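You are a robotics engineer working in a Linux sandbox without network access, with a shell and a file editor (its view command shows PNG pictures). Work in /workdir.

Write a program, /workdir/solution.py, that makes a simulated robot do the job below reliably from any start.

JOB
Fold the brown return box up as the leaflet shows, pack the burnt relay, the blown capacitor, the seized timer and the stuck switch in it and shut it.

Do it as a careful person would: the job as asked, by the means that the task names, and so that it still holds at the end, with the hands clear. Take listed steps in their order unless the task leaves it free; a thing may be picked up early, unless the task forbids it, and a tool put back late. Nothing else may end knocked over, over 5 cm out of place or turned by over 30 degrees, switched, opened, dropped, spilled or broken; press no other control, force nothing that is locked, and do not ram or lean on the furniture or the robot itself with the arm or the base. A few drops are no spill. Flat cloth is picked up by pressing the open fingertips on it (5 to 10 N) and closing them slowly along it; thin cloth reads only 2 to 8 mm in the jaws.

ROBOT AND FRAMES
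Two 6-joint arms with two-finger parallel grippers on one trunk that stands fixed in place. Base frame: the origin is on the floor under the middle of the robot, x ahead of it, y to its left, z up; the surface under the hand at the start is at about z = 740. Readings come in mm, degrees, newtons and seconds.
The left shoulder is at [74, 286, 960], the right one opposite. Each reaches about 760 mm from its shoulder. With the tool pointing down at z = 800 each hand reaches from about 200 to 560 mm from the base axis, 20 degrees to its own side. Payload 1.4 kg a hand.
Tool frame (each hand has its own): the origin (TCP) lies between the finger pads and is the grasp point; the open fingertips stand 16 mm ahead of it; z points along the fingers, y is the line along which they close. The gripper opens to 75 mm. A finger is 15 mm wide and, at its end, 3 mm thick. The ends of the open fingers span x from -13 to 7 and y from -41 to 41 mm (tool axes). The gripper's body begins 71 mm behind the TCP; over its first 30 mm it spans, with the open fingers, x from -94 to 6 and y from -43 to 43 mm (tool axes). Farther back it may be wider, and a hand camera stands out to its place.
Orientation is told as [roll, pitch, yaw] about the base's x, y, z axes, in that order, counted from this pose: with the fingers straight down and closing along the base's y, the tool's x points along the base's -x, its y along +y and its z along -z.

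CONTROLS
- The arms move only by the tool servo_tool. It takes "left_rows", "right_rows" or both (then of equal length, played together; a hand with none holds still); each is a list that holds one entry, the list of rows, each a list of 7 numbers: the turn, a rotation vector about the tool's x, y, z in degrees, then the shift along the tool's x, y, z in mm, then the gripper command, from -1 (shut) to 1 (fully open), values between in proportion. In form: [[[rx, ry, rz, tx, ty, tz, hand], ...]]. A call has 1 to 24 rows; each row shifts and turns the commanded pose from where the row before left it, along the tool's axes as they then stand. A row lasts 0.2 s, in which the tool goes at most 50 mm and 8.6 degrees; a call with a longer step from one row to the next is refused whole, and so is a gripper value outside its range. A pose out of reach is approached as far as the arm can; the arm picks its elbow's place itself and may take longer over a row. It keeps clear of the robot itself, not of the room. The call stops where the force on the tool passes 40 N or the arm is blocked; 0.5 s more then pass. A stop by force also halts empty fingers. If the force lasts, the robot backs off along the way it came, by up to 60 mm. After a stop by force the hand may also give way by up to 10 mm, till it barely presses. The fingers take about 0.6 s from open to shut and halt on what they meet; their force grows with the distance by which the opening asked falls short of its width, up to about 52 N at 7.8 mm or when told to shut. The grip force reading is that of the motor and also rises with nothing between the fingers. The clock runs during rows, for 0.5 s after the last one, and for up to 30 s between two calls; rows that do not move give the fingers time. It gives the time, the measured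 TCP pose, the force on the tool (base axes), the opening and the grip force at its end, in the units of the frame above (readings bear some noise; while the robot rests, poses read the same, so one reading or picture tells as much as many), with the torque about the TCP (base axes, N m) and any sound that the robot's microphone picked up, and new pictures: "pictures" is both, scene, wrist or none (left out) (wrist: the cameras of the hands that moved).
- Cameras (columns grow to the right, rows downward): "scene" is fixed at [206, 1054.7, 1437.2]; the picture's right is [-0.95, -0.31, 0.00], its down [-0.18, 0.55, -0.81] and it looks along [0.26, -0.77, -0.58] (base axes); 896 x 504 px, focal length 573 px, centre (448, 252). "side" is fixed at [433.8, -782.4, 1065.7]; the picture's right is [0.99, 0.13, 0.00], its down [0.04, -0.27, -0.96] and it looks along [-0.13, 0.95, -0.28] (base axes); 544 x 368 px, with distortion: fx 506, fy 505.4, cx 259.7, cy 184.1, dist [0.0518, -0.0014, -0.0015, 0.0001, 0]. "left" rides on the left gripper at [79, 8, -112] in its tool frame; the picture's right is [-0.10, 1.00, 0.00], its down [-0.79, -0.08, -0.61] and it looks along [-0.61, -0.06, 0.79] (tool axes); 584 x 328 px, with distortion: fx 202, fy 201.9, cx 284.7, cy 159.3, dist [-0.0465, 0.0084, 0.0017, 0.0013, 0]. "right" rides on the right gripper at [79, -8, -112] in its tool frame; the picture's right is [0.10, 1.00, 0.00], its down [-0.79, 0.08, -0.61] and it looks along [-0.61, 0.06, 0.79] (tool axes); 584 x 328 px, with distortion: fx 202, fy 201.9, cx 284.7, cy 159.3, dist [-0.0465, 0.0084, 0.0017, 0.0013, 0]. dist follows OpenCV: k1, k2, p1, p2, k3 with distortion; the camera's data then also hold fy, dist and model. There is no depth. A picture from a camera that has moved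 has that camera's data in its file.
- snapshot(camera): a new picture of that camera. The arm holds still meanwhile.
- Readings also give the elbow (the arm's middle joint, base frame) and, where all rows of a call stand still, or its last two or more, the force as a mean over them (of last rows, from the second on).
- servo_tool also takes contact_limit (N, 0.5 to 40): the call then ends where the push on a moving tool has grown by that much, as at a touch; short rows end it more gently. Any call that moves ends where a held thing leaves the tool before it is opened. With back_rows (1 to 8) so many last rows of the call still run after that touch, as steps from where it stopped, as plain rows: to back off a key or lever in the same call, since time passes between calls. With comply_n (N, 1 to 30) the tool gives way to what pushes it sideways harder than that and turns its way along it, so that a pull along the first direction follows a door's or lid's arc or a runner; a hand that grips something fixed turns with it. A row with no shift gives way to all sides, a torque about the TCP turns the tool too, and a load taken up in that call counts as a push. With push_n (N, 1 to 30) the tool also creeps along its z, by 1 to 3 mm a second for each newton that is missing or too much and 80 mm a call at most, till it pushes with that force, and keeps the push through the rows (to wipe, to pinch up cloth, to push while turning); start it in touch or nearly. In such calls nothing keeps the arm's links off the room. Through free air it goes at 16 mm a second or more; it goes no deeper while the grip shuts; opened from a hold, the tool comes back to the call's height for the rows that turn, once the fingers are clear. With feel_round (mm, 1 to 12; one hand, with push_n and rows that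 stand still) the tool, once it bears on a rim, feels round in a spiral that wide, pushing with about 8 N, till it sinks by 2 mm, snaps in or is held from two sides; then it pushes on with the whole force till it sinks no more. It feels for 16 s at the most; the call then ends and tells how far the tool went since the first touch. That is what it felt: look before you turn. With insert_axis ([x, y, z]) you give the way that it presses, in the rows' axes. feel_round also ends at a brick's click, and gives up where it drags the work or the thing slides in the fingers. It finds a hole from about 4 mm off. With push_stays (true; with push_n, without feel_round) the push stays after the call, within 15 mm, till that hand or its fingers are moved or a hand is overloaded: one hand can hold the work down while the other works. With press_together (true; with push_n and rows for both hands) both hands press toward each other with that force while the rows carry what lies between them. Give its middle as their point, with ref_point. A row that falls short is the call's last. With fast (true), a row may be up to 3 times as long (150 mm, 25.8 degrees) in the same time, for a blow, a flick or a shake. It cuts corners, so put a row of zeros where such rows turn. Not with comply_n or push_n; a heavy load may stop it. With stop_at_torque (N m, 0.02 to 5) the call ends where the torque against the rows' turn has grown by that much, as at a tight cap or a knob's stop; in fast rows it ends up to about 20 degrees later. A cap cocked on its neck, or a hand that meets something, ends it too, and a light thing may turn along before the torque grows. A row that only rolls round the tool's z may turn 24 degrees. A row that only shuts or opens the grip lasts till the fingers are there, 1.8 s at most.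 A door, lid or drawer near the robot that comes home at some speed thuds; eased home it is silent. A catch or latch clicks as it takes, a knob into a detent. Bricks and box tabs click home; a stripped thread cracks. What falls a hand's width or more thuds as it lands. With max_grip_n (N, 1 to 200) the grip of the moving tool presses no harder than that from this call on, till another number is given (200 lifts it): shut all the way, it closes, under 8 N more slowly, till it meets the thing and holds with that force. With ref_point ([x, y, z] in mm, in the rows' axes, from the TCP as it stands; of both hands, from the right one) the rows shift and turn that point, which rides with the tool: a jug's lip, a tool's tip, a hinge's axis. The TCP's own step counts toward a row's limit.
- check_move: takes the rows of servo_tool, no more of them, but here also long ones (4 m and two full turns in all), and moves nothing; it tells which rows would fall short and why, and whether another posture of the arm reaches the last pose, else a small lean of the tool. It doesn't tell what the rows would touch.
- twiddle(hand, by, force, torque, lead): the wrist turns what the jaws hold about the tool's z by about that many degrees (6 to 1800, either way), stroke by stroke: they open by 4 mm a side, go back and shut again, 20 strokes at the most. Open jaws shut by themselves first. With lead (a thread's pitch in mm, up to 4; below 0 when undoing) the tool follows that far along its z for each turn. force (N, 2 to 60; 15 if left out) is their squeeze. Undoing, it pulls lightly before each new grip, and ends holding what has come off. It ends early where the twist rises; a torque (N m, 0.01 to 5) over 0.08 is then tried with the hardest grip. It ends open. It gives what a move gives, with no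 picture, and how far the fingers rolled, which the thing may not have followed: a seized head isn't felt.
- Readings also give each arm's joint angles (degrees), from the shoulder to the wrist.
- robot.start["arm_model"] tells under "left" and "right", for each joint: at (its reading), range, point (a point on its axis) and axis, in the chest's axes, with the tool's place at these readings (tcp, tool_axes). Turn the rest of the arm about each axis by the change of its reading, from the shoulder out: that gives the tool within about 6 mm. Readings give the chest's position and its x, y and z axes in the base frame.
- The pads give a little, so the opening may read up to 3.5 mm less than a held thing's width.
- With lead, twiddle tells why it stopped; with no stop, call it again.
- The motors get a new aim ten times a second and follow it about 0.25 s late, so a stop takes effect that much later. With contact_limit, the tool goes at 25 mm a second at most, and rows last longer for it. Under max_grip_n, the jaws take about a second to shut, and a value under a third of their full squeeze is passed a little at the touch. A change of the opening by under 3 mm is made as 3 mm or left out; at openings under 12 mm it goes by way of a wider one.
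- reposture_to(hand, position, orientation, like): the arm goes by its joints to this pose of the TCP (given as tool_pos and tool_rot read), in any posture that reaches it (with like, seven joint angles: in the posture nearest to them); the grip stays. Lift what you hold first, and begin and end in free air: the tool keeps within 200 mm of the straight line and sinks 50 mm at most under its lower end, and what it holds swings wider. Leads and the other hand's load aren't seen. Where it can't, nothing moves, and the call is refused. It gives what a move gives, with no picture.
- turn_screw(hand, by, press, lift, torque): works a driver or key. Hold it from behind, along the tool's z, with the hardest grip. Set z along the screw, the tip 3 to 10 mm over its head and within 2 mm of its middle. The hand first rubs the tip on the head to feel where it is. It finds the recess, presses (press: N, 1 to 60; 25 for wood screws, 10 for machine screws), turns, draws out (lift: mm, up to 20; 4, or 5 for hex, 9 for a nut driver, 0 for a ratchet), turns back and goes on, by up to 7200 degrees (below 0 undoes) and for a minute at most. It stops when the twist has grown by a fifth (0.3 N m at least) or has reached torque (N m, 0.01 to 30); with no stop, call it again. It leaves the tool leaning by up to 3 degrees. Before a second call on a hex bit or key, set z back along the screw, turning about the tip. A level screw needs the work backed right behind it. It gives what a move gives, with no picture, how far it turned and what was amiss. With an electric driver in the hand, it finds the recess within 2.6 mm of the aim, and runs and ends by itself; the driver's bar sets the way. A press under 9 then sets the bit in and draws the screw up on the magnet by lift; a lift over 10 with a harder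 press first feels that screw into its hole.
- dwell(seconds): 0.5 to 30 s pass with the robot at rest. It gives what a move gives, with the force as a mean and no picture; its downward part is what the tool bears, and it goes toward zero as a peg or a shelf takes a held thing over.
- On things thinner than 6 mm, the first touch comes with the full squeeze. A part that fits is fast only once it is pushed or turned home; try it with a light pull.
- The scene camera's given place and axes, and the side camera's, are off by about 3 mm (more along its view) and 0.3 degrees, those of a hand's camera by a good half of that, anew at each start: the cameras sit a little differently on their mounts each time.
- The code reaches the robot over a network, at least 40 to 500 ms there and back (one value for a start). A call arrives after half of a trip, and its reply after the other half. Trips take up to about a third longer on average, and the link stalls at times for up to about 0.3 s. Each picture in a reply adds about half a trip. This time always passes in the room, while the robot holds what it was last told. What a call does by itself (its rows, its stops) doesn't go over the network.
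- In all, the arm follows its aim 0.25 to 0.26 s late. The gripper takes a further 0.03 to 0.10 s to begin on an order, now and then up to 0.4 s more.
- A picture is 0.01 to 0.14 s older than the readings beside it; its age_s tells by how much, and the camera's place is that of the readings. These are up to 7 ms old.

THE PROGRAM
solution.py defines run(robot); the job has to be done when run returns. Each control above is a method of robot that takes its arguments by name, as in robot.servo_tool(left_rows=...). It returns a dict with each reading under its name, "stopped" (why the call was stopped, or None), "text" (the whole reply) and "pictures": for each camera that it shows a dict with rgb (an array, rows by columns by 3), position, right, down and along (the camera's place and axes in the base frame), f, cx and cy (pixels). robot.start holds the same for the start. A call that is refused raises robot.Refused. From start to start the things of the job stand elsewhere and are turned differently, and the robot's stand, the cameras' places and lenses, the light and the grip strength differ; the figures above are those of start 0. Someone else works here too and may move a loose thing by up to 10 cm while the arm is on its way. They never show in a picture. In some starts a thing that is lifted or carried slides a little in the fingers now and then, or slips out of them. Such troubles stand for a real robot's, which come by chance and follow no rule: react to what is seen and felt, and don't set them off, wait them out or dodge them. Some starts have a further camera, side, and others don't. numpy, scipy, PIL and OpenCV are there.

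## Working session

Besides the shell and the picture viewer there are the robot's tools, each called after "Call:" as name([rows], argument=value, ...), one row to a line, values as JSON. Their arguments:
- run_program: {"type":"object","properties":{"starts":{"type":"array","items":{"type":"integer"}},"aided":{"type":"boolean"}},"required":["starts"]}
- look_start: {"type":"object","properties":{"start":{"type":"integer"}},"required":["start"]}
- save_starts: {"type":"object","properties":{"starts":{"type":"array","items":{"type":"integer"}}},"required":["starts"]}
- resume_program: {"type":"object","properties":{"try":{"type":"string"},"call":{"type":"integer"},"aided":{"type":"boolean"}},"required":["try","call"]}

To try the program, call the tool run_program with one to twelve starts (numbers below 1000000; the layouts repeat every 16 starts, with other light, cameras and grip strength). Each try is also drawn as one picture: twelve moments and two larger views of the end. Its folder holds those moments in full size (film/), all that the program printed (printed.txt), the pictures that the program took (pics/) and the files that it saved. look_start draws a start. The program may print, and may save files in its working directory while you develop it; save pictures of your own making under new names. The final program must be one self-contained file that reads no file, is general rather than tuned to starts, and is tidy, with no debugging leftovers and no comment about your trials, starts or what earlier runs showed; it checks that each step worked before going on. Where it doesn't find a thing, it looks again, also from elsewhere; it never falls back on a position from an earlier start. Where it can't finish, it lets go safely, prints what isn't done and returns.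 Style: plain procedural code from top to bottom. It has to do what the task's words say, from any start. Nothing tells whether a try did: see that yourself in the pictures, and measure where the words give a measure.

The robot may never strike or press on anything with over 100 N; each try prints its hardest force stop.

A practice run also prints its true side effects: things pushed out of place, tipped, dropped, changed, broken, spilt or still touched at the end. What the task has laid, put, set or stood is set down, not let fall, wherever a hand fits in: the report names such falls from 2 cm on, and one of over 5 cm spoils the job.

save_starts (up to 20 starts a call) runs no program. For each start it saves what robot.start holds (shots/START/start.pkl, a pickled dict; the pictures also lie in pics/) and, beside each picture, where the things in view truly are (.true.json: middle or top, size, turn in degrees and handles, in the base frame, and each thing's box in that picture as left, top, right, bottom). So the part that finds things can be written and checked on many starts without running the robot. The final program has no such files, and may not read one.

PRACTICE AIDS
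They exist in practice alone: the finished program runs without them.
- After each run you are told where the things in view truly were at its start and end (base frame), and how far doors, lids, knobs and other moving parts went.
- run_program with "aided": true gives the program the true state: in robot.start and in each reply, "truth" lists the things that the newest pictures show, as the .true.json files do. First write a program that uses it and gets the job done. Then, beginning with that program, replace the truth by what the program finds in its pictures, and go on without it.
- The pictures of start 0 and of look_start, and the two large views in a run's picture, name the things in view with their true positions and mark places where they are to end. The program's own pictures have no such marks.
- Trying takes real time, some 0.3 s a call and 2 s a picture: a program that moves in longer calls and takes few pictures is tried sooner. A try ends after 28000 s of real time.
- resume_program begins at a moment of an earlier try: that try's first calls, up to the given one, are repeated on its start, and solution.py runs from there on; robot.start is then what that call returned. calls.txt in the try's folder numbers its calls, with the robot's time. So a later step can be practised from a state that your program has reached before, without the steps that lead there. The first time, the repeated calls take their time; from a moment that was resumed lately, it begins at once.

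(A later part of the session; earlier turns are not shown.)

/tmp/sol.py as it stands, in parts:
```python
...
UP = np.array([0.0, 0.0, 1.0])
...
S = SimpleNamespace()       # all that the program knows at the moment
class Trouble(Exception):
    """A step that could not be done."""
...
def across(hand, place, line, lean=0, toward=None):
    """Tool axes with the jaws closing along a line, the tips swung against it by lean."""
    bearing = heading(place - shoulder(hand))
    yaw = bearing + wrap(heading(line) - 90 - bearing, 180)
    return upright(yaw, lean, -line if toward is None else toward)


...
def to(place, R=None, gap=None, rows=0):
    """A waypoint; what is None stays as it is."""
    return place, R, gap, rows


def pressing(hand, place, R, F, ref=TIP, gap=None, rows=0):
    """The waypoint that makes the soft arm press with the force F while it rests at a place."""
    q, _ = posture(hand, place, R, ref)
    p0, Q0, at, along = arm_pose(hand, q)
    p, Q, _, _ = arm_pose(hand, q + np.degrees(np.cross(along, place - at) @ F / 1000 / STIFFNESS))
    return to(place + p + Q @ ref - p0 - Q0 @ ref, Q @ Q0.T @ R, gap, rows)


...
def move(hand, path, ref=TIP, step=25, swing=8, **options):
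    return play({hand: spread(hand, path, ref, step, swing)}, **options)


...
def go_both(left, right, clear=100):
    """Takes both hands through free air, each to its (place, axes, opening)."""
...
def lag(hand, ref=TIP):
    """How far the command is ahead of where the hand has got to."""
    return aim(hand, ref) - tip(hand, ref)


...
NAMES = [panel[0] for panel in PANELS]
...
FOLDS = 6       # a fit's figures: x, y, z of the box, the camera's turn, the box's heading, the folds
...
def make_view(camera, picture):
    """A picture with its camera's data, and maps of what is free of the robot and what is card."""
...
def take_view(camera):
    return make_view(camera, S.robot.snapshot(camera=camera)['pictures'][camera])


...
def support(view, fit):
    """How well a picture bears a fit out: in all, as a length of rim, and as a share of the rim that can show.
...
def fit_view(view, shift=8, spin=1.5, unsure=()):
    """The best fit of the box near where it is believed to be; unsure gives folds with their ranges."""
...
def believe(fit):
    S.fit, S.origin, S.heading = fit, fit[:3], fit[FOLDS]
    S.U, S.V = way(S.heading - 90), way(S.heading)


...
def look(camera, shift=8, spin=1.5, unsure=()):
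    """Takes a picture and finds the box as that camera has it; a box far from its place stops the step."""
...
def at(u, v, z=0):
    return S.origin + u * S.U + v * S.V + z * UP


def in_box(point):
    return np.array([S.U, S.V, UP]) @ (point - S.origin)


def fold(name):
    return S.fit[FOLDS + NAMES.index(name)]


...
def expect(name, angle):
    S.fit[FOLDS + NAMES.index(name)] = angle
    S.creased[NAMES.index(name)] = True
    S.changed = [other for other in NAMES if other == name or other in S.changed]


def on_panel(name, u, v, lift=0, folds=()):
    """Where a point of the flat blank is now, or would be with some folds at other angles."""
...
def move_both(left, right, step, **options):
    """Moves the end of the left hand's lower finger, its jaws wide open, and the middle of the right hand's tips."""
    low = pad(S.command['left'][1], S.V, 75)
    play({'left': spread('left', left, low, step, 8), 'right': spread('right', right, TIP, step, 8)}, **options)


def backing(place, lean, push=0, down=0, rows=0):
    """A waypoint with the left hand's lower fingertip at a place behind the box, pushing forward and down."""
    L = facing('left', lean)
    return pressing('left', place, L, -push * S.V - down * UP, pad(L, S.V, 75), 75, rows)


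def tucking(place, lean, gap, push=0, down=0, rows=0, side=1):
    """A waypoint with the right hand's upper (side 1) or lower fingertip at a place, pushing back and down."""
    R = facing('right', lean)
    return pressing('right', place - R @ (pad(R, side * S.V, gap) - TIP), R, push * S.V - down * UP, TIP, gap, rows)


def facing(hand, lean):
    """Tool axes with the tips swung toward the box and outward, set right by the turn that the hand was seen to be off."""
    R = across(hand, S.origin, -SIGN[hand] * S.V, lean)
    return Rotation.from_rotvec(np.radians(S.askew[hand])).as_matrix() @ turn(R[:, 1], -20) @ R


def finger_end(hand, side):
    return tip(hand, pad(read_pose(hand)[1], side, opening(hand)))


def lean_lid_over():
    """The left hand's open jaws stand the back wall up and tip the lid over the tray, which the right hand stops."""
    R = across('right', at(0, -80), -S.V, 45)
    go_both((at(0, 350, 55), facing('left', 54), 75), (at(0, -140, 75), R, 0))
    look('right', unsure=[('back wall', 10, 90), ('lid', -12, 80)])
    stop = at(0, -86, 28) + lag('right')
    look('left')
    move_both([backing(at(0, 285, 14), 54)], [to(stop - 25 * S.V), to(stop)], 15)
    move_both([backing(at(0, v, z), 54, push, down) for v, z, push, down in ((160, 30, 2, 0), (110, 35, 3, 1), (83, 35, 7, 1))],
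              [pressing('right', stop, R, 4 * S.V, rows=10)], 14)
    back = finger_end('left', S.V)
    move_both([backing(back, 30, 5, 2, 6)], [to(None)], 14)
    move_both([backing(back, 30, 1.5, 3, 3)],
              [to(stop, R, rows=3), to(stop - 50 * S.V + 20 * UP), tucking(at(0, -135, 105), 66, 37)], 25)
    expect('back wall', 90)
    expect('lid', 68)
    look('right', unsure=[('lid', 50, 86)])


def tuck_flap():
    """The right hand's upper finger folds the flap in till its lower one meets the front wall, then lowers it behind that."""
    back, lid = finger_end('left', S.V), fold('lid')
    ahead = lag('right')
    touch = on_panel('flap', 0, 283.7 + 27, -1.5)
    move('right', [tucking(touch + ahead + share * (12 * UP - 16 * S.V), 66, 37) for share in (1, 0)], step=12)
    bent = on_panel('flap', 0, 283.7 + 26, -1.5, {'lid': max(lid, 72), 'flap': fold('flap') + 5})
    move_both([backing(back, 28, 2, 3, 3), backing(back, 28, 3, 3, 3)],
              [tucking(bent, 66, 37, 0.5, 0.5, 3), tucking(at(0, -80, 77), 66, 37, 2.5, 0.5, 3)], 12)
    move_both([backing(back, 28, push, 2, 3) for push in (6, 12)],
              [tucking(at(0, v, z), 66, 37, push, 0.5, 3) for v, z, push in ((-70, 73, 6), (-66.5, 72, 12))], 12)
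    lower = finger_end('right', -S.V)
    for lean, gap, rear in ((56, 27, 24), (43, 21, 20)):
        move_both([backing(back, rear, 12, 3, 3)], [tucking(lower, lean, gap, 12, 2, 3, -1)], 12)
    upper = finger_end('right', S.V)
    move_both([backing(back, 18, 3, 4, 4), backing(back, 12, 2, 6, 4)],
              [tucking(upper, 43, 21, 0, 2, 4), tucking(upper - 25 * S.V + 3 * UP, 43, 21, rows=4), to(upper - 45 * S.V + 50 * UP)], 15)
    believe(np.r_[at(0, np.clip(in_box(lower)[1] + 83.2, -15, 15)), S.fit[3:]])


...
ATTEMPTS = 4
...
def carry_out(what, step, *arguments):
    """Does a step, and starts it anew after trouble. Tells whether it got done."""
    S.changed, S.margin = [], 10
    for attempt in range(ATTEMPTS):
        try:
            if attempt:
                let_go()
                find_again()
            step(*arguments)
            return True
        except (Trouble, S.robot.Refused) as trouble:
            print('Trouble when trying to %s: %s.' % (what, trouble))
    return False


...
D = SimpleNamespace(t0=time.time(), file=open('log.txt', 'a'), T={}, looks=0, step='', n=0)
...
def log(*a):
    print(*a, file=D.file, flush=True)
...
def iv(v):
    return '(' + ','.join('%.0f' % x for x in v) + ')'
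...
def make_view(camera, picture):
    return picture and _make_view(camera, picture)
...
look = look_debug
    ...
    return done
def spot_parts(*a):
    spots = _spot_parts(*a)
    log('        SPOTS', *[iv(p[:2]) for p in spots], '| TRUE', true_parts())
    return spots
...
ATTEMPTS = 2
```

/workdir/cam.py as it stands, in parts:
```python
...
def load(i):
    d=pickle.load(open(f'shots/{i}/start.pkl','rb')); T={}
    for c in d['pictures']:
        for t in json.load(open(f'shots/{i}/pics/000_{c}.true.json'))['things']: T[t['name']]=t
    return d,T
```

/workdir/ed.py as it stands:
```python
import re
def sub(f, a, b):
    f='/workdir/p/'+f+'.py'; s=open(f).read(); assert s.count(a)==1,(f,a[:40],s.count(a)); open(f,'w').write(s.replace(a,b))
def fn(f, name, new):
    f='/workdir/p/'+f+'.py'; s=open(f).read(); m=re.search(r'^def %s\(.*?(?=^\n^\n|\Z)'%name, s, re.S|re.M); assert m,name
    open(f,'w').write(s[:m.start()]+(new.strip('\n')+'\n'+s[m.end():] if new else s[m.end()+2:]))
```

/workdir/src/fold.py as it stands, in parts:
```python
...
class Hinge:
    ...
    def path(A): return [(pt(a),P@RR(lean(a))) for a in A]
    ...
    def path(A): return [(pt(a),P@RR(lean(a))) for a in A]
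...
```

View /workdir/v/mp1.png

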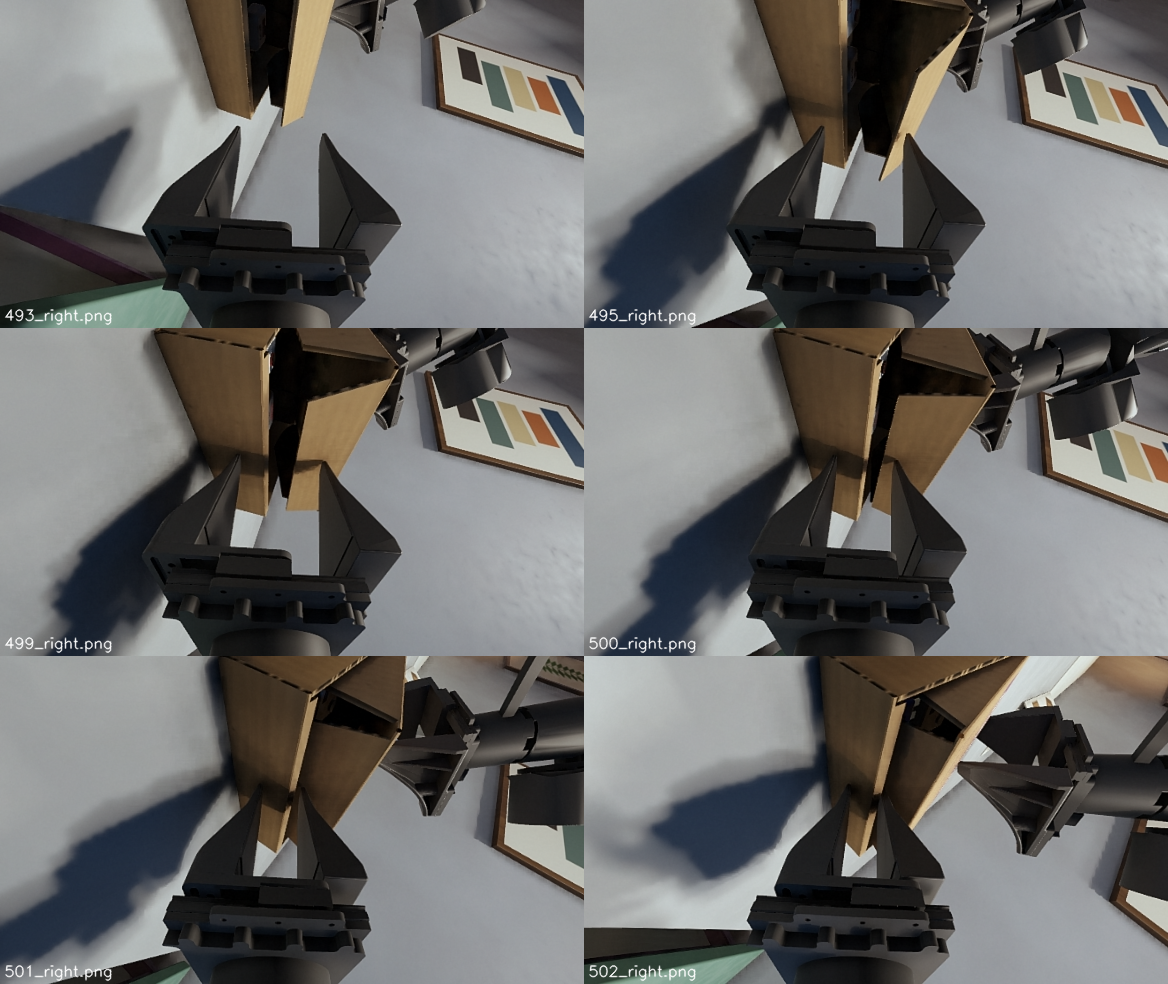

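View /workdir/v/mp.png

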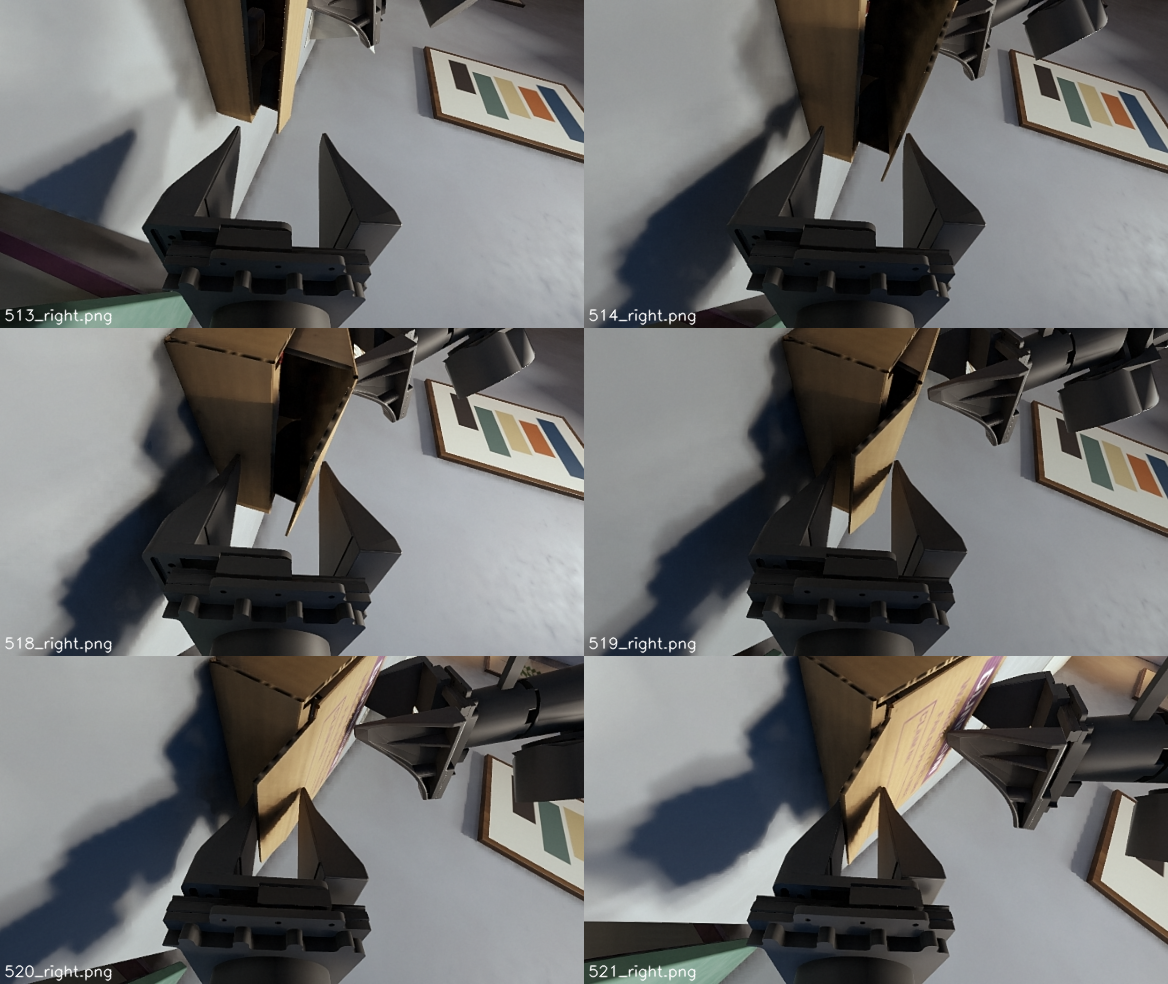

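```bash
cd /workdir; cat > /tmp/e.py <<'EOF'
from ed import *
fn('e_fold', 'lean_lid_over', '''def stand_back():
    """The left hand's open jaws stand the back wall up against the tray, which the right hand stops.

    Gives the place where the lower finger bears on that wall."""
    R = across('right', at(0, -80), -S.V, 45)
    go_both((at(0, 350, 55), facing('left', 54), 75), (at(0, -140, 75), R, 0))
    look('right', unsure=[('back wall', 10, 90), ('lid', -12, 80), ('flap', 0, 76)])
    stop = at(0, -86, 28) + lag('right')
    look('left')
    move_both([backing(at(0, 285, 14), 54)], [to(stop - 25 * S.V), to(stop)], 15)
    move_both([backing(at(0, v, z), 54, push, down) for v, z, push, down in ((160, 30, 2, 0), (110, 35, 3, 1), (83, 35, 7, 1))],
              [pressing('right', stop, R, 4 * S.V, rows=10)], 14)
    back = finger_end('left', S.V)
    move_both([backing(back, 41, 5, 2, 4)], [to(None)], 14)
    move_both([backing(back, 41, 1.5, 2.5, 3)], [to(stop, R, rows=3), to(stop - 50 * S.V + 20 * UP)], 25)
    expect('back wall', 90)
    return back


def tip_lid(back, lean):
    """Leans the left hand till its upper finger holds the lid at the angle for tucking the flap. Gives that lean."""
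    for _ in range(4):
        move_both([backing(back, lean, 1.5, 2.5, 3)], [tucking(at(0, -140, 135), 75, 60)], 25)
        expect('lid', 63)
        look('right', unsure=[('lid', 38, 84), ('flap', 0, 76)])
        if abs(fold('lid') - 63) < 4:
            return lean
        lean += np.clip((fold('lid') - 63) / 1.3, -9, 9)
    raise Trouble('the lid would not lean over')


def curl_flap(back, lean):
    """Folds a flap that stands out too straight, by pushing on its edge with the flank of the shut fingers."""
    R, edge = across('right', at(0, -80), -S.V, 0), on_panel('flap', 0, 324)
    start, end = edge - 28 * S.V - 24 * UP, on_panel('flap', 0, 324, -4, {'flap': 100}) - 8 * UP
    move('right', [to(start - 20 * S.V, R, 0), to(start)], step=20)
    for share, push in ((0.4, 2), (0.7, 7), (1, 11), (0.3, 0)):
        move_both([backing(back, lean, max(push, 1.5), 2.5, 3)],
                  [pressing('right', start + share * (end - start), R, push * (S.V - 0.15 * UP), rows=3)], 12)
    move('right', [to(start - 20 * S.V)])
    expect('flap', 52)
''')
fn('e_fold', 'tuck_flap', '''def tuck_flap(back, lean):
    """The right hand's upper finger folds the flap in till its lower one meets the front wall, then lowers it behind that."""
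    lid, flap, ahead = fold('lid'), fold('flap'), lag('right')
    touch = on_panel('flap', 0, 283.7 + 28, -1.5)
    move('right', [tucking(touch + ahead + share * (14 * UP - 12 * S.V), 75, 60) for share in (1, 0)], step=12)
    for share, push in ((0.3, 1.5), (0.6, 3), (0.85, 6), (1, 13)):
        place = on_panel('flap', 0, 283.7 + 28, -1.5, {'lid': lid + share * (66 - lid), 'flap': flap + share * (102 - flap)})
        move_both([backing(back, lean, max(push, 2), 2.5, 3)], [tucking(place, 75, 60, push, 0.7, 3)], 12)
    if not flap_is_folded():
        move_both([backing(back, lean, 1.5, 2.5, 4)], [tucking(touch - 30 * S.V, 75, 60, rows=4)], 15)
        raise Trouble('the finger slid off the flap')
    lower = finger_end('right', -S.V)
    for front, gap, rear in ((68, 42, 3), (56, 28, 8), (43, 21, 12)):
        move_both([backing(back, lean - rear, 13, 2.5, 3)], [tucking(lower, front, gap, 13, 2, 3, -1)], 12)
    upper = finger_end('right', S.V)
    move_both([backing(back, lean - 19, 3, 4, 4)], [tucking(upper, 43, 21, 0, 2, 4)], 15)
    move_both([backing(back, lean - 25, 2, 6, 4)],
              [tucking(upper - 25 * S.V + 3 * UP, 43, 21, rows=4), to(upper - 45 * S.V + 50 * UP)], 15)
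    believe(np.r_[at(0, np.clip(in_box(lower)[1] + 78, -15, 15)), S.fit[3:]])


def flap_is_folded():
    """Whether the flap points down at the front wall, unless the right hand's camera plainly shows otherwise."""
    view, unsure = take_view('right'), [('flap', 20, 120), ('lid', 56, 86)]
    fit = fit_view(view, 8, 1.5, unsure)
    return support(view, fit)[2] < 0.8 or sum(fit[FOLDS + NAMES.index(name)] for name, _, _ in unsure) > 135
''')
sub('e_fold', """    lean_lid_over()
    tuck_flap()
""", """    back = stand_back()
    lean = tip_lid(back, 41)
    if fold('flap') < 45 or S.attempt and fold('flap') < 52:
        curl_flap(back, lean)
        lean = tip_lid(back, lean)
    tuck_flap(back, lean)
""")
sub('e_fold', """    for attempt in range(ATTEMPTS):
        try:
            if attempt:""", """    for S.attempt in range(ATTEMPTS):
        try:
            if S.attempt:""")
sub('z_debug', "def spot_parts(*a):", """_flap_is_folded = flap_is_folded
def flap_is_folded():
    done = _flap_is_folded()
    cam, r, _ = pickle.load(open('shot%03d.pkl' % D.n, 'rb'))
    view = make_view(cam, r['pictures'][cam])
    fit = fit_view(view, 8, 1.5, [('flap', 20, 120), ('lid', 56, 86)])
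    log('        FIT FLAP', done, [(n, round(fit[FOLDS + NAMES.index(n)])) for n in ('back wall', 'lid', 'flap')], iv(in_box(fit[:3])), 'good %.2f of %d' % support(view, fit)[:0:-1])
    return done
def spot_parts(*a):""")
EOF
python3 - <<'EOF'
import sys; sys.path.insert(0,'/workdir'); exec(open('/tmp/e.py').read())
EOF
cat > x_sab.py <<'EOF'

_tuck = tuck_flap
def tuck_flap(back, lean):
    if S.attempt:
        return _tuck(back, lean)
    move_both([backing(back, 20, 3, 4, 4), backing(back, 14, 2, 6, 4)], [to(None)], 15)
EOF
python3 build.py out=/tmp/sol.py; timeout 500 python3 mock2.py 11 soft 2>&1 | tail -5; cat mock2.py | head -60
```

```text
2118 lines
                                  ^^^^^^^^^^^
AttributeError: 'NoneType' object has no attribute 'camera'

0:0/0s 1:0/130s 2:67/55s 3:93/53s 4:119/79s 5:161/77s 6:203/30s 7:218/29s 8:233/29s 9:248/29s 10:263/93s 11:309/14s 12:318/45s 13:341/48s 14:366/42s 15:387/21s 16:397/84s  real 18
time 884.2000000000018 calls 463 pics 98 pushes 2
import sys, os, json, pickle, types, time, numpy as np
from scipy.spatial.transform import Rotation as Rot
d='/tmp/mock/'+sys.argv[1]; os.makedirs(d,exist_ok=True); os.chdir(d); open('log.txt','w')
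M=types.ModuleType('M'); exec(compile(open('/tmp/sol.py').read(),'/tmp/sol.py','exec'),M.__dict__); S=M.S
L=int(sys.argv[1]); soft=len(sys.argv)>2 and sys.argv[2]=='soft'
if not soft: M.STIFFNESS=M.STIFFNESS*1000
st=pickle.load(open(f'/workdir/shots/{L}/start.pkl','rb'))
things={}
import glob
for f in glob.glob(f'/workdir/shots/{L}/pics/*.true.json'):
    for t in json.load(open(f))['things']: things[t['name']]=t
box=things['brown return box']; BOX=np.array([*box['centre'][:2],box['yaw']+90.])
parts={n:[np.array([*things[n]['centre'][:2],740.]),things[n]['yaw']] for n in M.PARTS if n in things}
for a in sys.argv[3:]:
    k,x,y,w=a.split(','); parts[list(parts)[int(k)]]=[np.array([float(x),float(y),740.]),float(w)]
class Refused(Exception): pass
class Mock:
    Refused=Refused
    def __init__(s):
        s._n=0; s.t=0; S.reply=st; s.q={h:M.joints(h) for h in M.HANDS}; s.P={h:M.read_pose(h) for h in M.HANDS}; s.g={h:75 for h in M.HANDS}; s.start=st; s.held=None; s.pics=0; s.w={}
    def reply(s,text='time_s'):
        r={'time_s':round(s.t,1),'stopped':None,'text':text,'pictures':{}}
        for h in M.HANDS:
            p,R=s.P[h]; r[h+'_tool_pos']=p; r[h+'_tool_rot']=Rot.from_matrix(R@M.DOWN.T).as_euler('xyz',degrees=True); r[h+'_force']=[0,0,0]; r[h+'_opening']=max(s.g[h],s.w.get(h,0))
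            r[h+'_joint angles']=np.insert(s.q[h],2,0)
        return r
    def dwell(s,seconds): s.t+=seconds; return s.reply()
    def snapshot(s,camera): s._n+=1; s.t+=0.5; s.pics+=1; return s.reply()
    def servo_tool(s,**a):
        import traceback; names=[f.name for f in traceback.extract_stack()]; s._n+=1
        for h in M.HANDS:
            bad=[]
            for row in a.get(h+'_rows',[[]])[0]:
                assert np.linalg.norm(row[:3])<8.6 and np.linalg.norm(row[3:6])<50, (row,names)
                p,R=s.P[h]; s.P[h]=(p+R@np.array(row[3:6]),R@Rot.from_rotvec(np.radians(row[:3])).as_matrix()); s.g[h]=(row[6]+1)*37.5
                q,e=M.converge(h,*s.P[h],s.q[h]); s.q[h]=q
                x,y,z=(s.P[h][0]+M.BALLS[:,:3]@s.P[h][1].T).T
                body=min(*(np.hypot(np.maximum(x-120,0),np.maximum(z-848,0))-M.BALLS[:,3]),np.hypot(x[3]-85,y[3]-M.shoulder(h)[1])-35)
                x,y,z=(S.board[:,None]-M.arm_pose(h,q)[2][3:]).T; board=np.hypot(np.maximum(x*0.866-z*0.5,0),np.maximum(y,0)).min()
                if e>1 or q[2]<33 or body<5 or board<60: bad.append((round(e+max(5-body,0)+max(60-board,0)),'e%.0f body%.0f board%.0f'%(e,body,board),q.round(),s.P[h][0].round()))
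                if s.held and s.held[0]==h: parts[s.held[1]]=[(s.P[h][0]+s.P[h][1]@M.GRASP)*[1,1,0]+[0,0,740],M.heading(s.P[h][1][:,1])+s.held[2]]
            if bad: print('   MOCK',s._n,names[-7:-2],h,len(bad),max(bad,key=lambda b:b[0]))
            if h+'_rows' in a:
                if 'grip' in names:
                    s.w[h]=30 if 'take_part' in names else 9 if 'fold_front' in names and 'rock' not in names and 'slide' not in names else 2.2
                    if 'take_part' in names:
                        n=min(parts,key=lambda n:np.linalg.norm(parts[n][0]-s.P[h][0])); s.held=(h,n,parts[n][1]-M.heading(s.P[h][1][:,1]))
                if 'draw_into_reach' in names and 'go' not in names and 'rest' not in names:
                    n=sys._getframe(4).f_locals['part'].name; parts[n][0]=(s.P[h][0]+s.P[h][1]@M.TIP)*[1,1,0]+[0,0,740]; print('drawn',n,parts[n][0])
                if 'release' in names: s.w[h]=0; s.held=None
        s.t+=0.8+0.2*len(a.get('left_rows',a.get('right_rows'))[0]); return s.reply('click, click' if 'seat_tabs' in names else 'time_s')
R=Mock()
def take_view(c): S.robot.snapshot(camera=c); return None
M.take_view=take_view; M.make_view=lambda *a:None; M.upright_view=lambda v:v; M.righted=lambda v,e:v
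def look(c,*a,**k): take_view(c)
M.look=look
M.lid_is_shut=lambda:M.move('right',[M.tucking(M.at(0,-190,120),55,75)])
first=[1]
def locate(view,*a):
    f=S.fit.copy()
```

```bash
cd /workdir; sed -i 's/^M.look=look$/M.look=look; M.flap_is_folded=lambda:True/' mock2.py; sed -i 's/if fold(.flap.) < 45 or S.attempt/if fold("flap") < 99 or S.attempt/' /tmp/sol.py; timeout 500 python3 mock2.py 11 soft 2>&1 | tail -8;  python3 build.py 064_start187:17 pics=move_both,shut_lid,tuck_flap,curl_flap tries=2 extra=x_sab.py
```

```text
layout 11 [338. 290. -18.] 4
   MOCK 342 ['slide', 'rest', 'go', 'move', 'play'] left 1 (0, 'e0 body233 board402', array([35., 59., 33., 73., 86., 34.]), array([467., -27., 905.]))
The box is folded, packed and shut.
0:0/0s 1:0/130s 2:67/55s 3:93/53s 4:119/79s 5:161/77s 6:203/30s 7:218/29s 8:233/29s 9:248/29s 10:263/93s 11:309/14s 12:318/45s 13:341/48s 14:366/42s 15:387/21s 16:397/84s 17:448/67s  real 17
time 928.6000000000018 calls 483 pics 98 pushes 2
resume 064_start187 call 432 t 806.2
2124 lines
```

Call:
resume_program(try="064_start187", call=432, aided=true)

```text
start 187: the program ran to its end; ended at 937 s after 68 calls; force stops 0; side effects: none; picture: runs/070_start187/film.png
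truly, at the start (base frame, mm): brown return box middle [338.0, 290.0, 741.0], turned -108.0 degrees; burnt relay middle [219.0, 42.0, 750.0], turned 171.0 degrees; brown return box inside top [339.0, 290.0, 743.0], turned -108.0 degrees; blown capacitor middle [472.0, -237.0, 750.0], turned 168.0 degrees; seized timer middle [278.0, -219.0, 751.0], turned -40.0 degrees; stuck switch middle [384.0, 47.0, 750.0], turned -3.0 degrees; brown return box right side middle [302.0, 180.0, 741.0], turned to 0.0 degrees (shut 90.0, open 0.0); brown return box right back ear middle [403.0, 148.0, 741.0], turned to 0.0 degrees (shut 90.0, open 0.0); brown return box back wall middle [439.0, 258.0, 741.0], turned to -0.0 degrees (shut 90.0, open 0.0); brown return box right front ear middle [200.0, 213.0, 741.0], turned to -0.0 degrees (shut 90.0, open 0.0); brown return box front wall middle [237.0, 323.0, 741.0], turned to -0.0 degrees (shut 90.0, open 0.0); brown return box right lid wing middle [506.0, 125.0, 741.0], turned to 0.0 degrees (shut 90.0, open 0.0); brown return box wall top middle [210.0, 331.0, 741.0], turned to -0.0 degrees (shut 90.0, open 0.0); brown return box lid middle [535.0, 227.0, 741.0], turned to 0.0 degrees (shut 90.0, open 0.0); brown return box left side middle [373.0, 401.0, 741.0], turned to 0.0 degrees (shut 90.0, open 0.0); brown return box inner wall middle [184.0, 340.0, 741.0], turned to 0.0 degrees (shut 90.0, open 0.0)
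truly, at the end (base frame, mm): brown return box inside top [385.0, -209.0, 743.0], turned -13.0 degrees; brown return box wall top middle [367.0, -287.0, 791.0], turned to 87.1 degrees (shut 90.0, open 0.0); brown return box front wall middle [367.0, -290.0, 766.0], turned to 89.4 degrees (shut 90.0, open 0.0); brown return box inner wall middle [368.0, -283.0, 767.0], turned to 92.1 degrees (shut 90.0, open 0.0); brown return box lid flap middle [369.0, -279.0, 765.0], turned to 85.1 degrees (shut 90.0, open 0.0); brown return box left side middle [296.0, -190.0, 766.0], turned to 90.9 degrees (shut 90.0, open 0.0); brown return box left lid wing middle [302.0, -187.0, 769.0], turned to 92.6 degrees (shut 90.0, open 0.0); brown return box lid middle [386.0, -203.0, 788.0], turned to 94.6 degrees (shut 90.0, open 0.0); brown return box right side middle [474.0, -230.0, 766.0], turned to 89.7 degrees (shut 90.0, open 0.0); brown return box left back ear middle [340.0, -120.0, 766.0], turned to 89.5 degrees (shut 90.0, open 0.0); brown return box back wall middle [403.0, -130.0, 766.0], turned to 87.6 degrees (shut 90.0, open 0.0)
truly, parts that move: brown return box right side turns from 90 (shut) to 0 (open) degrees: 0 at the start, 0 to 89.7 on the way, 89.7 at the end; brown return box right back ear turns from 90 (shut) to 0 (open) degrees: 0 at the start, 0 to 97.2 on the way, 90.1 at the end; brown return box back wall turns from 90 (shut) to 0 (open) degrees: -0 at the start, -0 to 90.5 on the way, 87.6 at the end; brown return box right front ear turns from 90 (shut) to 0 (open) degrees: -0 at the start, -0 to -0 on the way, -0 at the end; brown return box front wall turns from 90 (shut) to 0 (open) degrees: -0 at the start, -0 to 90.5 on the way, 89.4 at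 the end; brown return box right lid wing turns from 90 (shut) to 0 (open) degrees: 0 at the start, 0 to 93.7 on the way, 91.5 at the end; brown return box wall top turns from 90 (shut) to 0 (open) degrees: -0 at the start, -0 to 87.1 on the way, 87.1 at the end; brown return box lid turns from 90 (shut) to 0 (open) degrees: 0 at the start, -0.3 to 94.6 on the way, 94.6 at the end
Trouble when trying to shut the lid: the lid does not stay shut.
The box is folded, packed and shut.
17:432/126s  real 701
```

```bash
cd /workdir; ./sl | cut -c1-220
```

```text
===== 17 shut the lid after call 432
433 go_both r13 L(1,354,58) e(1,4,3) F(0,-1,2) o74 R(-2,-140,73) e(-2,0,-2) F(-3,1,1) o31 
434     stand_back>look right TRUE FL=52 LW=93 RW=94 box(388,-173,741,88 t0)
        FIT BW=29 LID=6 FL=49 LW=92 RW=93 box(379,-173,735,88) err(-2,1,2) off(-3,-20,-4) good 0.97 of 78 [8, 1.5, [('back wall', 10, 90), ('lid', -12, 80), ('flap', 0, 76)]]
435     stand_back>look left TRUE FL=52 LW=93 RW=94 box(388,-173,741,88 t0)
        FIT BW=29 LID=6 FL=49 LW=92 RW=93 box(384,-170,739,88) err(1,-2,-3) off(2,-16,0) good 0.70 of 32 
436 move_both r6 L(-4,266,47) e(-2,4,3) F(-1,0,2) o74 R(-5,-92,23) e(-2,-3,-3) F(2,-1,-1) o0 FL=52 LW=93 RW=94 BW=32 box(388,-173,741,88 t0)
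437 move_both r18 L(-7,53,73) e(4,16,-15) F(-2,6,1) o74 R(-5,-83,28) e(1,-8,-5) F(-1,-3,0) o0 BW=90 LID=44 LW=93 RW=94 box(386,-172,742,89 t0)
438 move_both r4 L(-8,43,66) e(7,17,-13) F(1,3,0) o74 R(-4,-85,28) e(2,-10,-5) F(2,-3,-1) o0 BW=90 LID=63 FL=51 LW=93 box(386,-174,741,90 t0)
439 move_both r6 L(-8,44,65) e(7,-3,7) F(-1,2,2) o74 R(-3,-138,45) e(-1,1,0) F(-1,1,-1) o0 BW=90 LID=62 FL=51 LW=93 box(386,-174,741,90 t0)
440 move_both r5 L(-8,44,65) e(7,-3,7) F(0,0,1) o74 R(0,-151,105) e(0,-1,-2) F(-1,2,0) o60 BW=90 LID=63 FL=51 LW=93 RW=94 box(386,-174,741,90 t0)
441     tip_lid>look right TRUE BW=90 LID=63 FL=51 LW=93 RW=94 box(386,-174,741,90 t0)
        FIT BW=90 LID=69 FL=44 LW=92 RW=93 box(370,-180,735,88) err(0,1,2) off(-8,-23,-4) good 0.78 of 23 [8, 1.5, [('lid', 38, 84), ('flap', 0, 76)]]
442 move_both r3 L(4,57,67) e(6,-3,4) F(1,0,2) o74 R(-2,-147,105) e(-2,1,-1) F(-1,1,1) o60 BW=90 LID=61 LW=93 FL=51 RW=94 box(386,-174,741,90 t0)
443     tip_lid>look right TRUE BW=90 LID=61 LW=93 FL=51 RW=94 box(386,-174,741,90 t0)
        FIT BW=90 LID=65 FL=49 LW=92 RW=93 box(373,-173,737,89) err(-2,1,3) off(-8,-23,-4) good 0.88 of 39 [8, 1.5, [('lid', 38, 84), ('flap', 0, 76)]]
444 move_both r8 L(-1,34,57) e(9,-8,24) F(-1,5,6) o74 R(-7,-154,103) e(-2,1,-1) F(-1,1,0) o60 BW=90 LID=86 FL=37 LW=93 box(386,-188,741,91 t0)
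445 go r15 R(-2,-66,94) e(-2,-1,-3) F(-1,0,0) o44 
446 shut_lid r9 R(2,-65,58) e(4,1,22) F(0,0,13) o24 BW=90 FL=4 LID=89 LW=93 box(386,-188,741,91 t0)
447 move_both r7 L(-2,77,127) e(-2,0,-6) F(1,0,0) o74 R(2,-65,58) e(4,1,22) F(1,0,14) o24 FL=4 LID=88 LW=93 BW=90 box(386,-188,741,91 t0)
448 shut_lid r9 R(-3,-95,109) e(-3,0,-3) F(0,0,0) o24 FL=24 LID=74 BW=85 LW=93 box(386,-188,741,91 t0)
449 go r24 L(-169,589,206) e(-2,-1,12) F(3,1,0) o38 
450 lid_is_shut r8 R(-3,-212,89) e(-3,0,-1) F(-2,2,1) o75 
451     lid_is_shut>lid_is_shut right TRUE LW=93 FL=26 RW=94 box(386,-188,741,91 t0)
        FIT SHUT False BW=52 LID=48 FL=37 LW=92 RW=93 box(379,-189,735,91) err(-3,2,2) off(-8,-23,-4) good 0.97 of 77
##### Trouble when trying to shut the lid: the lid does not stay shut.
452 go r10 R(-171,-228,194) e(-2,0,0) F(0,-1,0) o48 
453     run>find_again scene TRUE LW=93 FL=26 LID=51 BW=49 RW=94 box(386,-188,741,91 t0)
        LOCATE scene True BW=52 LID=48 FL=55 LW=92 RW=93 box(389,-184,740,91) err(0,0,0) off(0,0,0)
454 go_both r14 L(-1,354,59) e(-1,4,4) F(0,1,1) o75 R(-2,-142,75) e(-2,-2,0) F(-1,0,0) o0 
455     stand_back>look right TRUE RW=94 LW=93 LID=51 box(386,-188,741,91 t0)
        FIT BW=48 LID=52 FL=30 LW=92 RW=93 box(380,-189,737,91) err(-2,1,2) off(-9,-14,-4) good 0.91 of 71 [8, 1.5, [('back wall', 10, 90), ('lid', -12, 80), ('flap', 0, 76)]]
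456     stand_back>look left TRUE RW=94 LW=93 LID=51 box(386,-188,741,91 t0)
        FIT BW=48 LID=52 FL=30 LW=92 RW=93 box(389,-183,740,91) err(1,-2,-3) off(1,-12,0) good 1.00 of 49 
457 move_both r6 L(-4,267,44) e(-2,4,0) F(-2,1,2) o75 R(-12,-92,23) e(-4,-2,-2) F(0,0,0) o0 BW=49 LID=51 LW=93 RW=94 box(386,-188,741,91 t0)
458 move_both r18 L(-6,55,69) e(4,19,-22) F(0,4,1) o75 R(-13,-81,29) e(-2,-6,-4) F(0,-2,0) o0 BW=90 LID=57 FL=26 LW=93 RW=93 box(386,-183,741,91 t0)
459 move_both r4 L(-8,47,59) e(5,18,-17) F(0,3,3) o75 R(-13,-81,28) e(-2,-6,-4) F(0,-2,-1) o0 BW=90 LID=68 FL=26 LW=93 RW=93 box(385,-184,741,91 t0)
460 move_both r6 L(-8,50,57) e(5,0,3) F(0,1,1) o75 R(-9,-139,43) e(-1,1,-2) F(-2,2,1) o0 BW=88 LID=73 FL=26 LW=93 RW=93 box(385,-184,741,91 t0)
461 move_both r5 L(-8,50,57) e(5,0,3) F(0,0,0) o75 R(-2,-149,105) e(-2,0,-2) F(-2,2,2) o60 BW=88 LID=73 FL=26 LW=93 RW=93 box(385,-184,741,91 t0)
462     tip_lid>look right TRUE BW=88 LID=73 FL=26 LW=93 RW=93 box(385,-184,741,91 t0)
        FIT BW=90 LID=72 FL=24 LW=92 RW=93 box(371,-182,735,91) err(-1,1,2) off(-13,-12,-4) good 0.90 of 37 [8, 1.5, [('lid', 38, 84), ('flap', 0, 76)]]
463 move_both r3 L(7,52,61) e(3,-1,1) F(-1,1,2) o75 R(0,-149,104) e(0,-1,-2) F(1,-1,0) o60 BW=85 LID=72 FL=26 LW=93 RW=93 box(385,-184,741,91 t0)
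464     tip_lid>look right TRUE BW=85 LID=72 FL=26 LW=93 RW=93 box(385,-184,741,91 t0)
        FIT BW=90 LID=72 FL=18 LW=92 RW=93 box(360,-193,735,90) err(2,1,3) off(-13,-12,-4) good 0.75 of 21 [8, 1.5, [('lid', 38, 84), ('flap', 0, 76)]]
465 move_both r3 L(16,67,62) e(1,0,1) F(0,0,2) o75 R(-1,-145,105) e(-1,1,-1) F(-1,2,0) o60 BW=84 LID=67 LW=93 FL=26 RW=93 box(385,-184,741,91 t0)
466     tip_lid>look right TRUE BW=84 LID=67 LW=93 FL=26 RW=93 box(385,-184,741,91 t0)
        FIT BW=90 LID=61 FL=41 LW=92 RW=93 box(364,-184,738,91) err(-1,1,3) off(-13,-12,-4) good 0.88 of 41 [8, 1.5, [('lid', 38, 84), ('flap', 0, 76)]]
467 curl_flap r11 R(-1,-121,89) e(-1,-1,-2) F(2,0,-1) o8 BW=84 LID=67 FL=26 LW=93 box(385,-184,741,91 t0)
468 move_both r3 L(10,58,59) e(0,1,-1) F(0,1,1) o75 R(-1,-97,87) e(-1,-7,1) F(-1,-2,1) o0 BW=84 FL=27 LID=66 LW=93 box(385,-184,741,91 t0)
469 move_both r4 L(13,51,71) e(6,14,-13) F(0,5,2) o75 R(-2,-70,83) e(-3,-18,-1) F(2,-4,-1) o0 BW=78 FL=92 LID=58 LW=93 box(387,-199,741,89 t0)
470 move_both r3 L(12,44,78) e(10,22,-26) F(-1,9,2) o75 R(-1,-46,83) e(-4,-29,0) F(-1,-9,4) o0 LID=58 BW=72 FL=123 LW=93 box(386,-212,741,90 t0)
471 move_both r8 L(14,50,73) e(3,-9,15) F(1,-1,2) o75 R(-2,-103,84) e(-2,2,-4) F(1,1,0) o0 BW=72 LID=58 FL=65 LW=93 box(386,-212,741,90 t0)
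472 curl_flap r2 R(-1,-138,88) e(-1,2,-3) F(0,-1,-1) o0 BW=73 LID=58 LW=93 FL=65 RW=93 box(386,-212,741,90 t0)
473 move_both r10 L(14,52,70) e(3,-7,12) F(0,0,2) o75 R(-2,-147,104) e(-2,1,-2) F(-1,2,0) o60 BW=73 LID=58 LW=93 RW=92 FL=65 box(386,-212,741,90 t0)
474     tip_lid>look right TRUE BW=73 LID=58 LW=93 RW=92 FL=65 box(386,-212,741,90 t0)
        FIT BW=90 LID=48 FL=60 LW=92 RW=93 box(366,-203,736,90) err(-4,0,1) off(-13,-12,-4) good 0.61 of 25 [8, 1.5, [('lid', 38, 84), ('flap', 0, 76)]]
475 move_both r3 L(15,66,71) e(6,-7,13) F(0,2,2) o75 R(-1,-147,103) e(-1,3,-3) F(-1,0,-1) o60 BW=74 LID=58 LW=93 RW=92 FL=65 box(389,-222,741,90 t0)
476     tip_lid>look right TRUE BW=74 LID=58 LW=93 RW=92 FL=65 box(389,-222,741,90 t0)
        FIT BW=90 LID=49 FL=58 LW=92 RW=93 box(367,-215,737,90) err(-4,0,2) off(-13,-12,-4) good 0.67 of 29 [8, 1.5, [('lid', 38, 84), ('flap', 0, 76)]]
477 move_both r3 L(14,71,70) e(6,-7,15) F(-3,3,3) o75 R(0,-149,107) e(0,1,0) F(-1,2,0) o60 BW=80 LID=59 LW=93 FL=65 RW=92 box(389,-222,741,90 t0)
478     tip_lid>look right TRUE BW=80 LID=59 LW=93 FL=65 RW=92 box(389,-222,741,90 t0)
        FIT BW=90 LID=54 FL=64 LW=92 RW=93 box(371,-216,738,90) err(-4,1,2) off(-13,-12,-4) good 0.74 of 31 [8, 1.5, [('lid', 38, 84), ('flap', 0, 76)]]
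479 move_both r3 L(9,69,61) e(5,-7,10) F(0,2,2) o75 R(-1,-150,105) e(-1,-1,-1) F(0,1,0) o60 BW=84 LID=70 FL=65 LW=93 RW=92 box(389,-222,741,90 t0)
480     tip_lid>look right TRUE BW=84 LID=70 FL=65 LW=93 RW=92 box(389,-222,741,90 t0)
        FIT BW=90 LID=67 FL=65 LW=92 RW=93 box(373,-216,737,90) err(-3,1,2) off(-13,-12,-4) good 0.85 of 35 [8, 1.5, [('lid', 38, 84), ('flap', 0, 76)]]
481 tuck_flap r7 R(0,-91,64) e(-1,-1,-2) F(0,0,0) o60 BW=85 FL=65 LID=71 LW=93 RW=92 box(389,-222,741,90 t0)
482 move_both r3 L(7,69,61) e(5,-4,7) F(0,1,1) o75 R(-1,-87,59) e(1,-3,-1) F(1,-1,-1) o60 BW=85 FL=70 LID=71 LW=93 RW=92 box(389,-222,741,90 t0)
483 move_both r3 L(7,68,62) e(5,2,2) F(1,1,2) o75 R(-3,-79,56) e(1,-3,-3) F(0,-1,0) o60 BW=85 FL=84 LID=71 LW=93 RW=92 box(389,-222,741,90 t0)
484 move_both r3 L(5,57,68) e(3,11,-7) F(0,3,1) o75 R(-5,-72,57) e(2,-6,-3) F(1,-4,0) o60 FL=85 BW=85 LID=72 LW=93 RW=92 box(388,-216,741,89 t0)
485 move_both r5 L(4,49,74) e(8,45,-43) F(0,10,0) o75 R(-9,-63,57) e(6,-14,-9) F(-1,-5,0) o60 FL=95 LID=65 BW=90 LW=93 RW=92 box(386,-210,741,88 t0)
486     flap_is_folded>flap_is_folded right TRUE FL=95 LID=65 BW=90 LW=93 RW=92 box(386,-210,741,88 t0)
        FIT FLAP True [('back wall', 88), ('lid', 69), ('flap', 93)] (3,13,-5) good 0.93 of 30
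487 move_both r3 L(8,52,71) e(11,54,-44) F(-3,14,3) o75 R(-18,-56,44) e(13,-23,-13) F(0,-10,-1) o42 FL=108 LID=69 BW=90 LW=93 RW=92 box(385,-205,741,84 t0)
488 move_both r3 L(22,53,69) e(25,62,-42) F(2,11,1) o75 R(-28,-50,36) e(8,-24,-18) F(-2,-11,-2) o28 FL=108 LID=74 BW=90 LW=93 box(390,-203,742,77 t0)
489 move_both r3 L(27,51,67) e(29,66,-40) F(1,11,5) o75 R(-30,-48,36) e(11,-30,-15) F(0,-10,0) o22 FL=109 LID=78 BW=90 LW=93 box(391,-202,741,74 t0)
490 move_both r7 L(29,56,70) e(28,-2,30) F(0,1,1) o75 R(-29,-54,38) e(3,-3,6) F(-1,-3,3) o16 FL=99 BW=87 LID=85 LW=93 box(390,-200,748,76 t5) 
      !! ['stopped in row 1 (right hand): the held thing left the tool; the commanded pose is now the measured one']
491 move_both r8 L(16,47,53) e(19,-20,30) F(-1,3,6) o75 R(-31,-81,91) e(-1,5,-3) F(-1,1,1) o20 BW=90 LID=93 FL=87 LW=93 box(385,-210,741,77 t0)
492 go r7 R(-1,-62,97) e(-1,3,0) F(-1,0,0) o24 
493 shut_lid r9 R(1,-63,54) e(4,6,18) F(1,0,12) o23 FL=87 BW=90 LID=93 LW=93 box(385,-210,741,77 t0)
494 move_both r8 L(15,79,132) e(-1,-5,-3) F(2,-1,0) o75 R(1,-63,54) e(4,6,18) F(0,2,13) o23 FL=85 LID=95 BW=88 LW=93 box(385,-210,741,77 t0)
495 shut_lid r9 R(-1,-92,107) e(-1,3,-5) F(2,1,-1) o24 FL=85 BW=88 LID=95 LW=93 box(385,-210,741,77 t0)
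496 go r24 L(-110,620,178) e(7,-2,-11) F(1,2,1) o75 
497 go r1 L(-146,629,182) e(8,-1,-11) F(2,2,0) o51 
498 lid_is_shut r7 R(0,-210,88) e(0,3,-3) F(-1,2,1) o75 
499     lid_is_shut>lid_is_shut right TRUE FL=85 LID=95 LW=93 BW=88 box(385,-210,741,77 t0)
        FIT SHUT True BW=92 LID=88 FL=90 LW=92 RW=93 box(369,-213,734,81) err(-2,1,-1) off(-13,-12,-4) good 0.99 of 49
500 go r10 R(-118,-229,192) e(0,0,-4) F(2,-1,0) o55 
##### The box is folded, packed and shut.
##### 17:432/126s  real 701
```

```bash
cd /workdir; cat sv.py; cat fitv.py | head -40; ls runs/070_start187/*.pkl
```

```text
"""sv.py try n n n ... : montage of saved shots with the fit that followed"""
import sys,glob
from vt import *
M=load_mod(('a_arm','b_see','c_look','d_parts','e_fold')); S=M.S
ims=[]
for n in sys.argv[2:]:
    d=sys.argv[1]
    if ':' in n: d,n=n.split(':')
    cam,r,st=pickle.load(open(f'runs/{d}/shot{int(n):03d}.pkl','rb'))
    im=cv2.cvtColor(r['pictures'][cam]['rgb'],cv2.COLOR_RGB2BGR); im=cv2.resize(im,(584,328))
    cv2.putText(im,f'{d[-8:]} {n} {cam}',(4,320),cv2.FONT_HERSHEY_SIMPLEX,0.5,(255,255,255),1,cv2.LINE_AA); ims.append(im)
while len(ims)%2: ims.append(ims[0]*0)
cv2.imwrite('v/sv.png',np.vstack([np.hstack(ims[i:i+2]) for i in range(0,len(ims),2)]))
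"""fitv.py TRY n... : refit shots with present code from the TRUE state and draw card map"""
import sys
from vt import *
M=load_mod(ALL); S=M.S
ims=[]
for n in sys.argv[2:]:
    d=sys.argv[1]
    if ':' in n: d,n=n.split(':')
    v,T=shot(M,d,n)
    M.go_by(v.camera)
    f=M.fit_view(v,14,4); s=M.support(v,f)
    a=cv2.resize(draw(M,v,f,1,'%s %s %.2f of %d'%(d[-3:],n,s[2],s[1])),(584,328))
    b=cv2.resize(cv2.cvtColor((255*v.card).astype(np.uint8),cv2.COLOR_GRAY2BGR),(584,328))
    ims.append(np.hstack([a,b]))
cv2.imwrite('v/sv.png',np.vstack(ims))
runs/070_start187/shot434.pkl
runs/070_start187/shot435.pkl
runs/070_start187/shot441.pkl
runs/070_start187/shot443.pkl
runs/070_start187/shot451.pkl
runs/070_start187/shot453.pkl
runs/070_start187/shot455.pkl
runs/070_start187/shot456.pkl
runs/070_start187/shot462.pkl
runs/070_start187/shot464.pkl
runs/070_start187/shot466.pkl
runs/070_start187/shot474.pkl
runs/070_start187/shot476.pkl
runs/070_start187/shot478.pkl
runs/070_start187/shot480.pkl
runs/070_start187/shot486.pkl
runs/070_start187/shot499.pkl
runs/070_start187/state17.pkl
```

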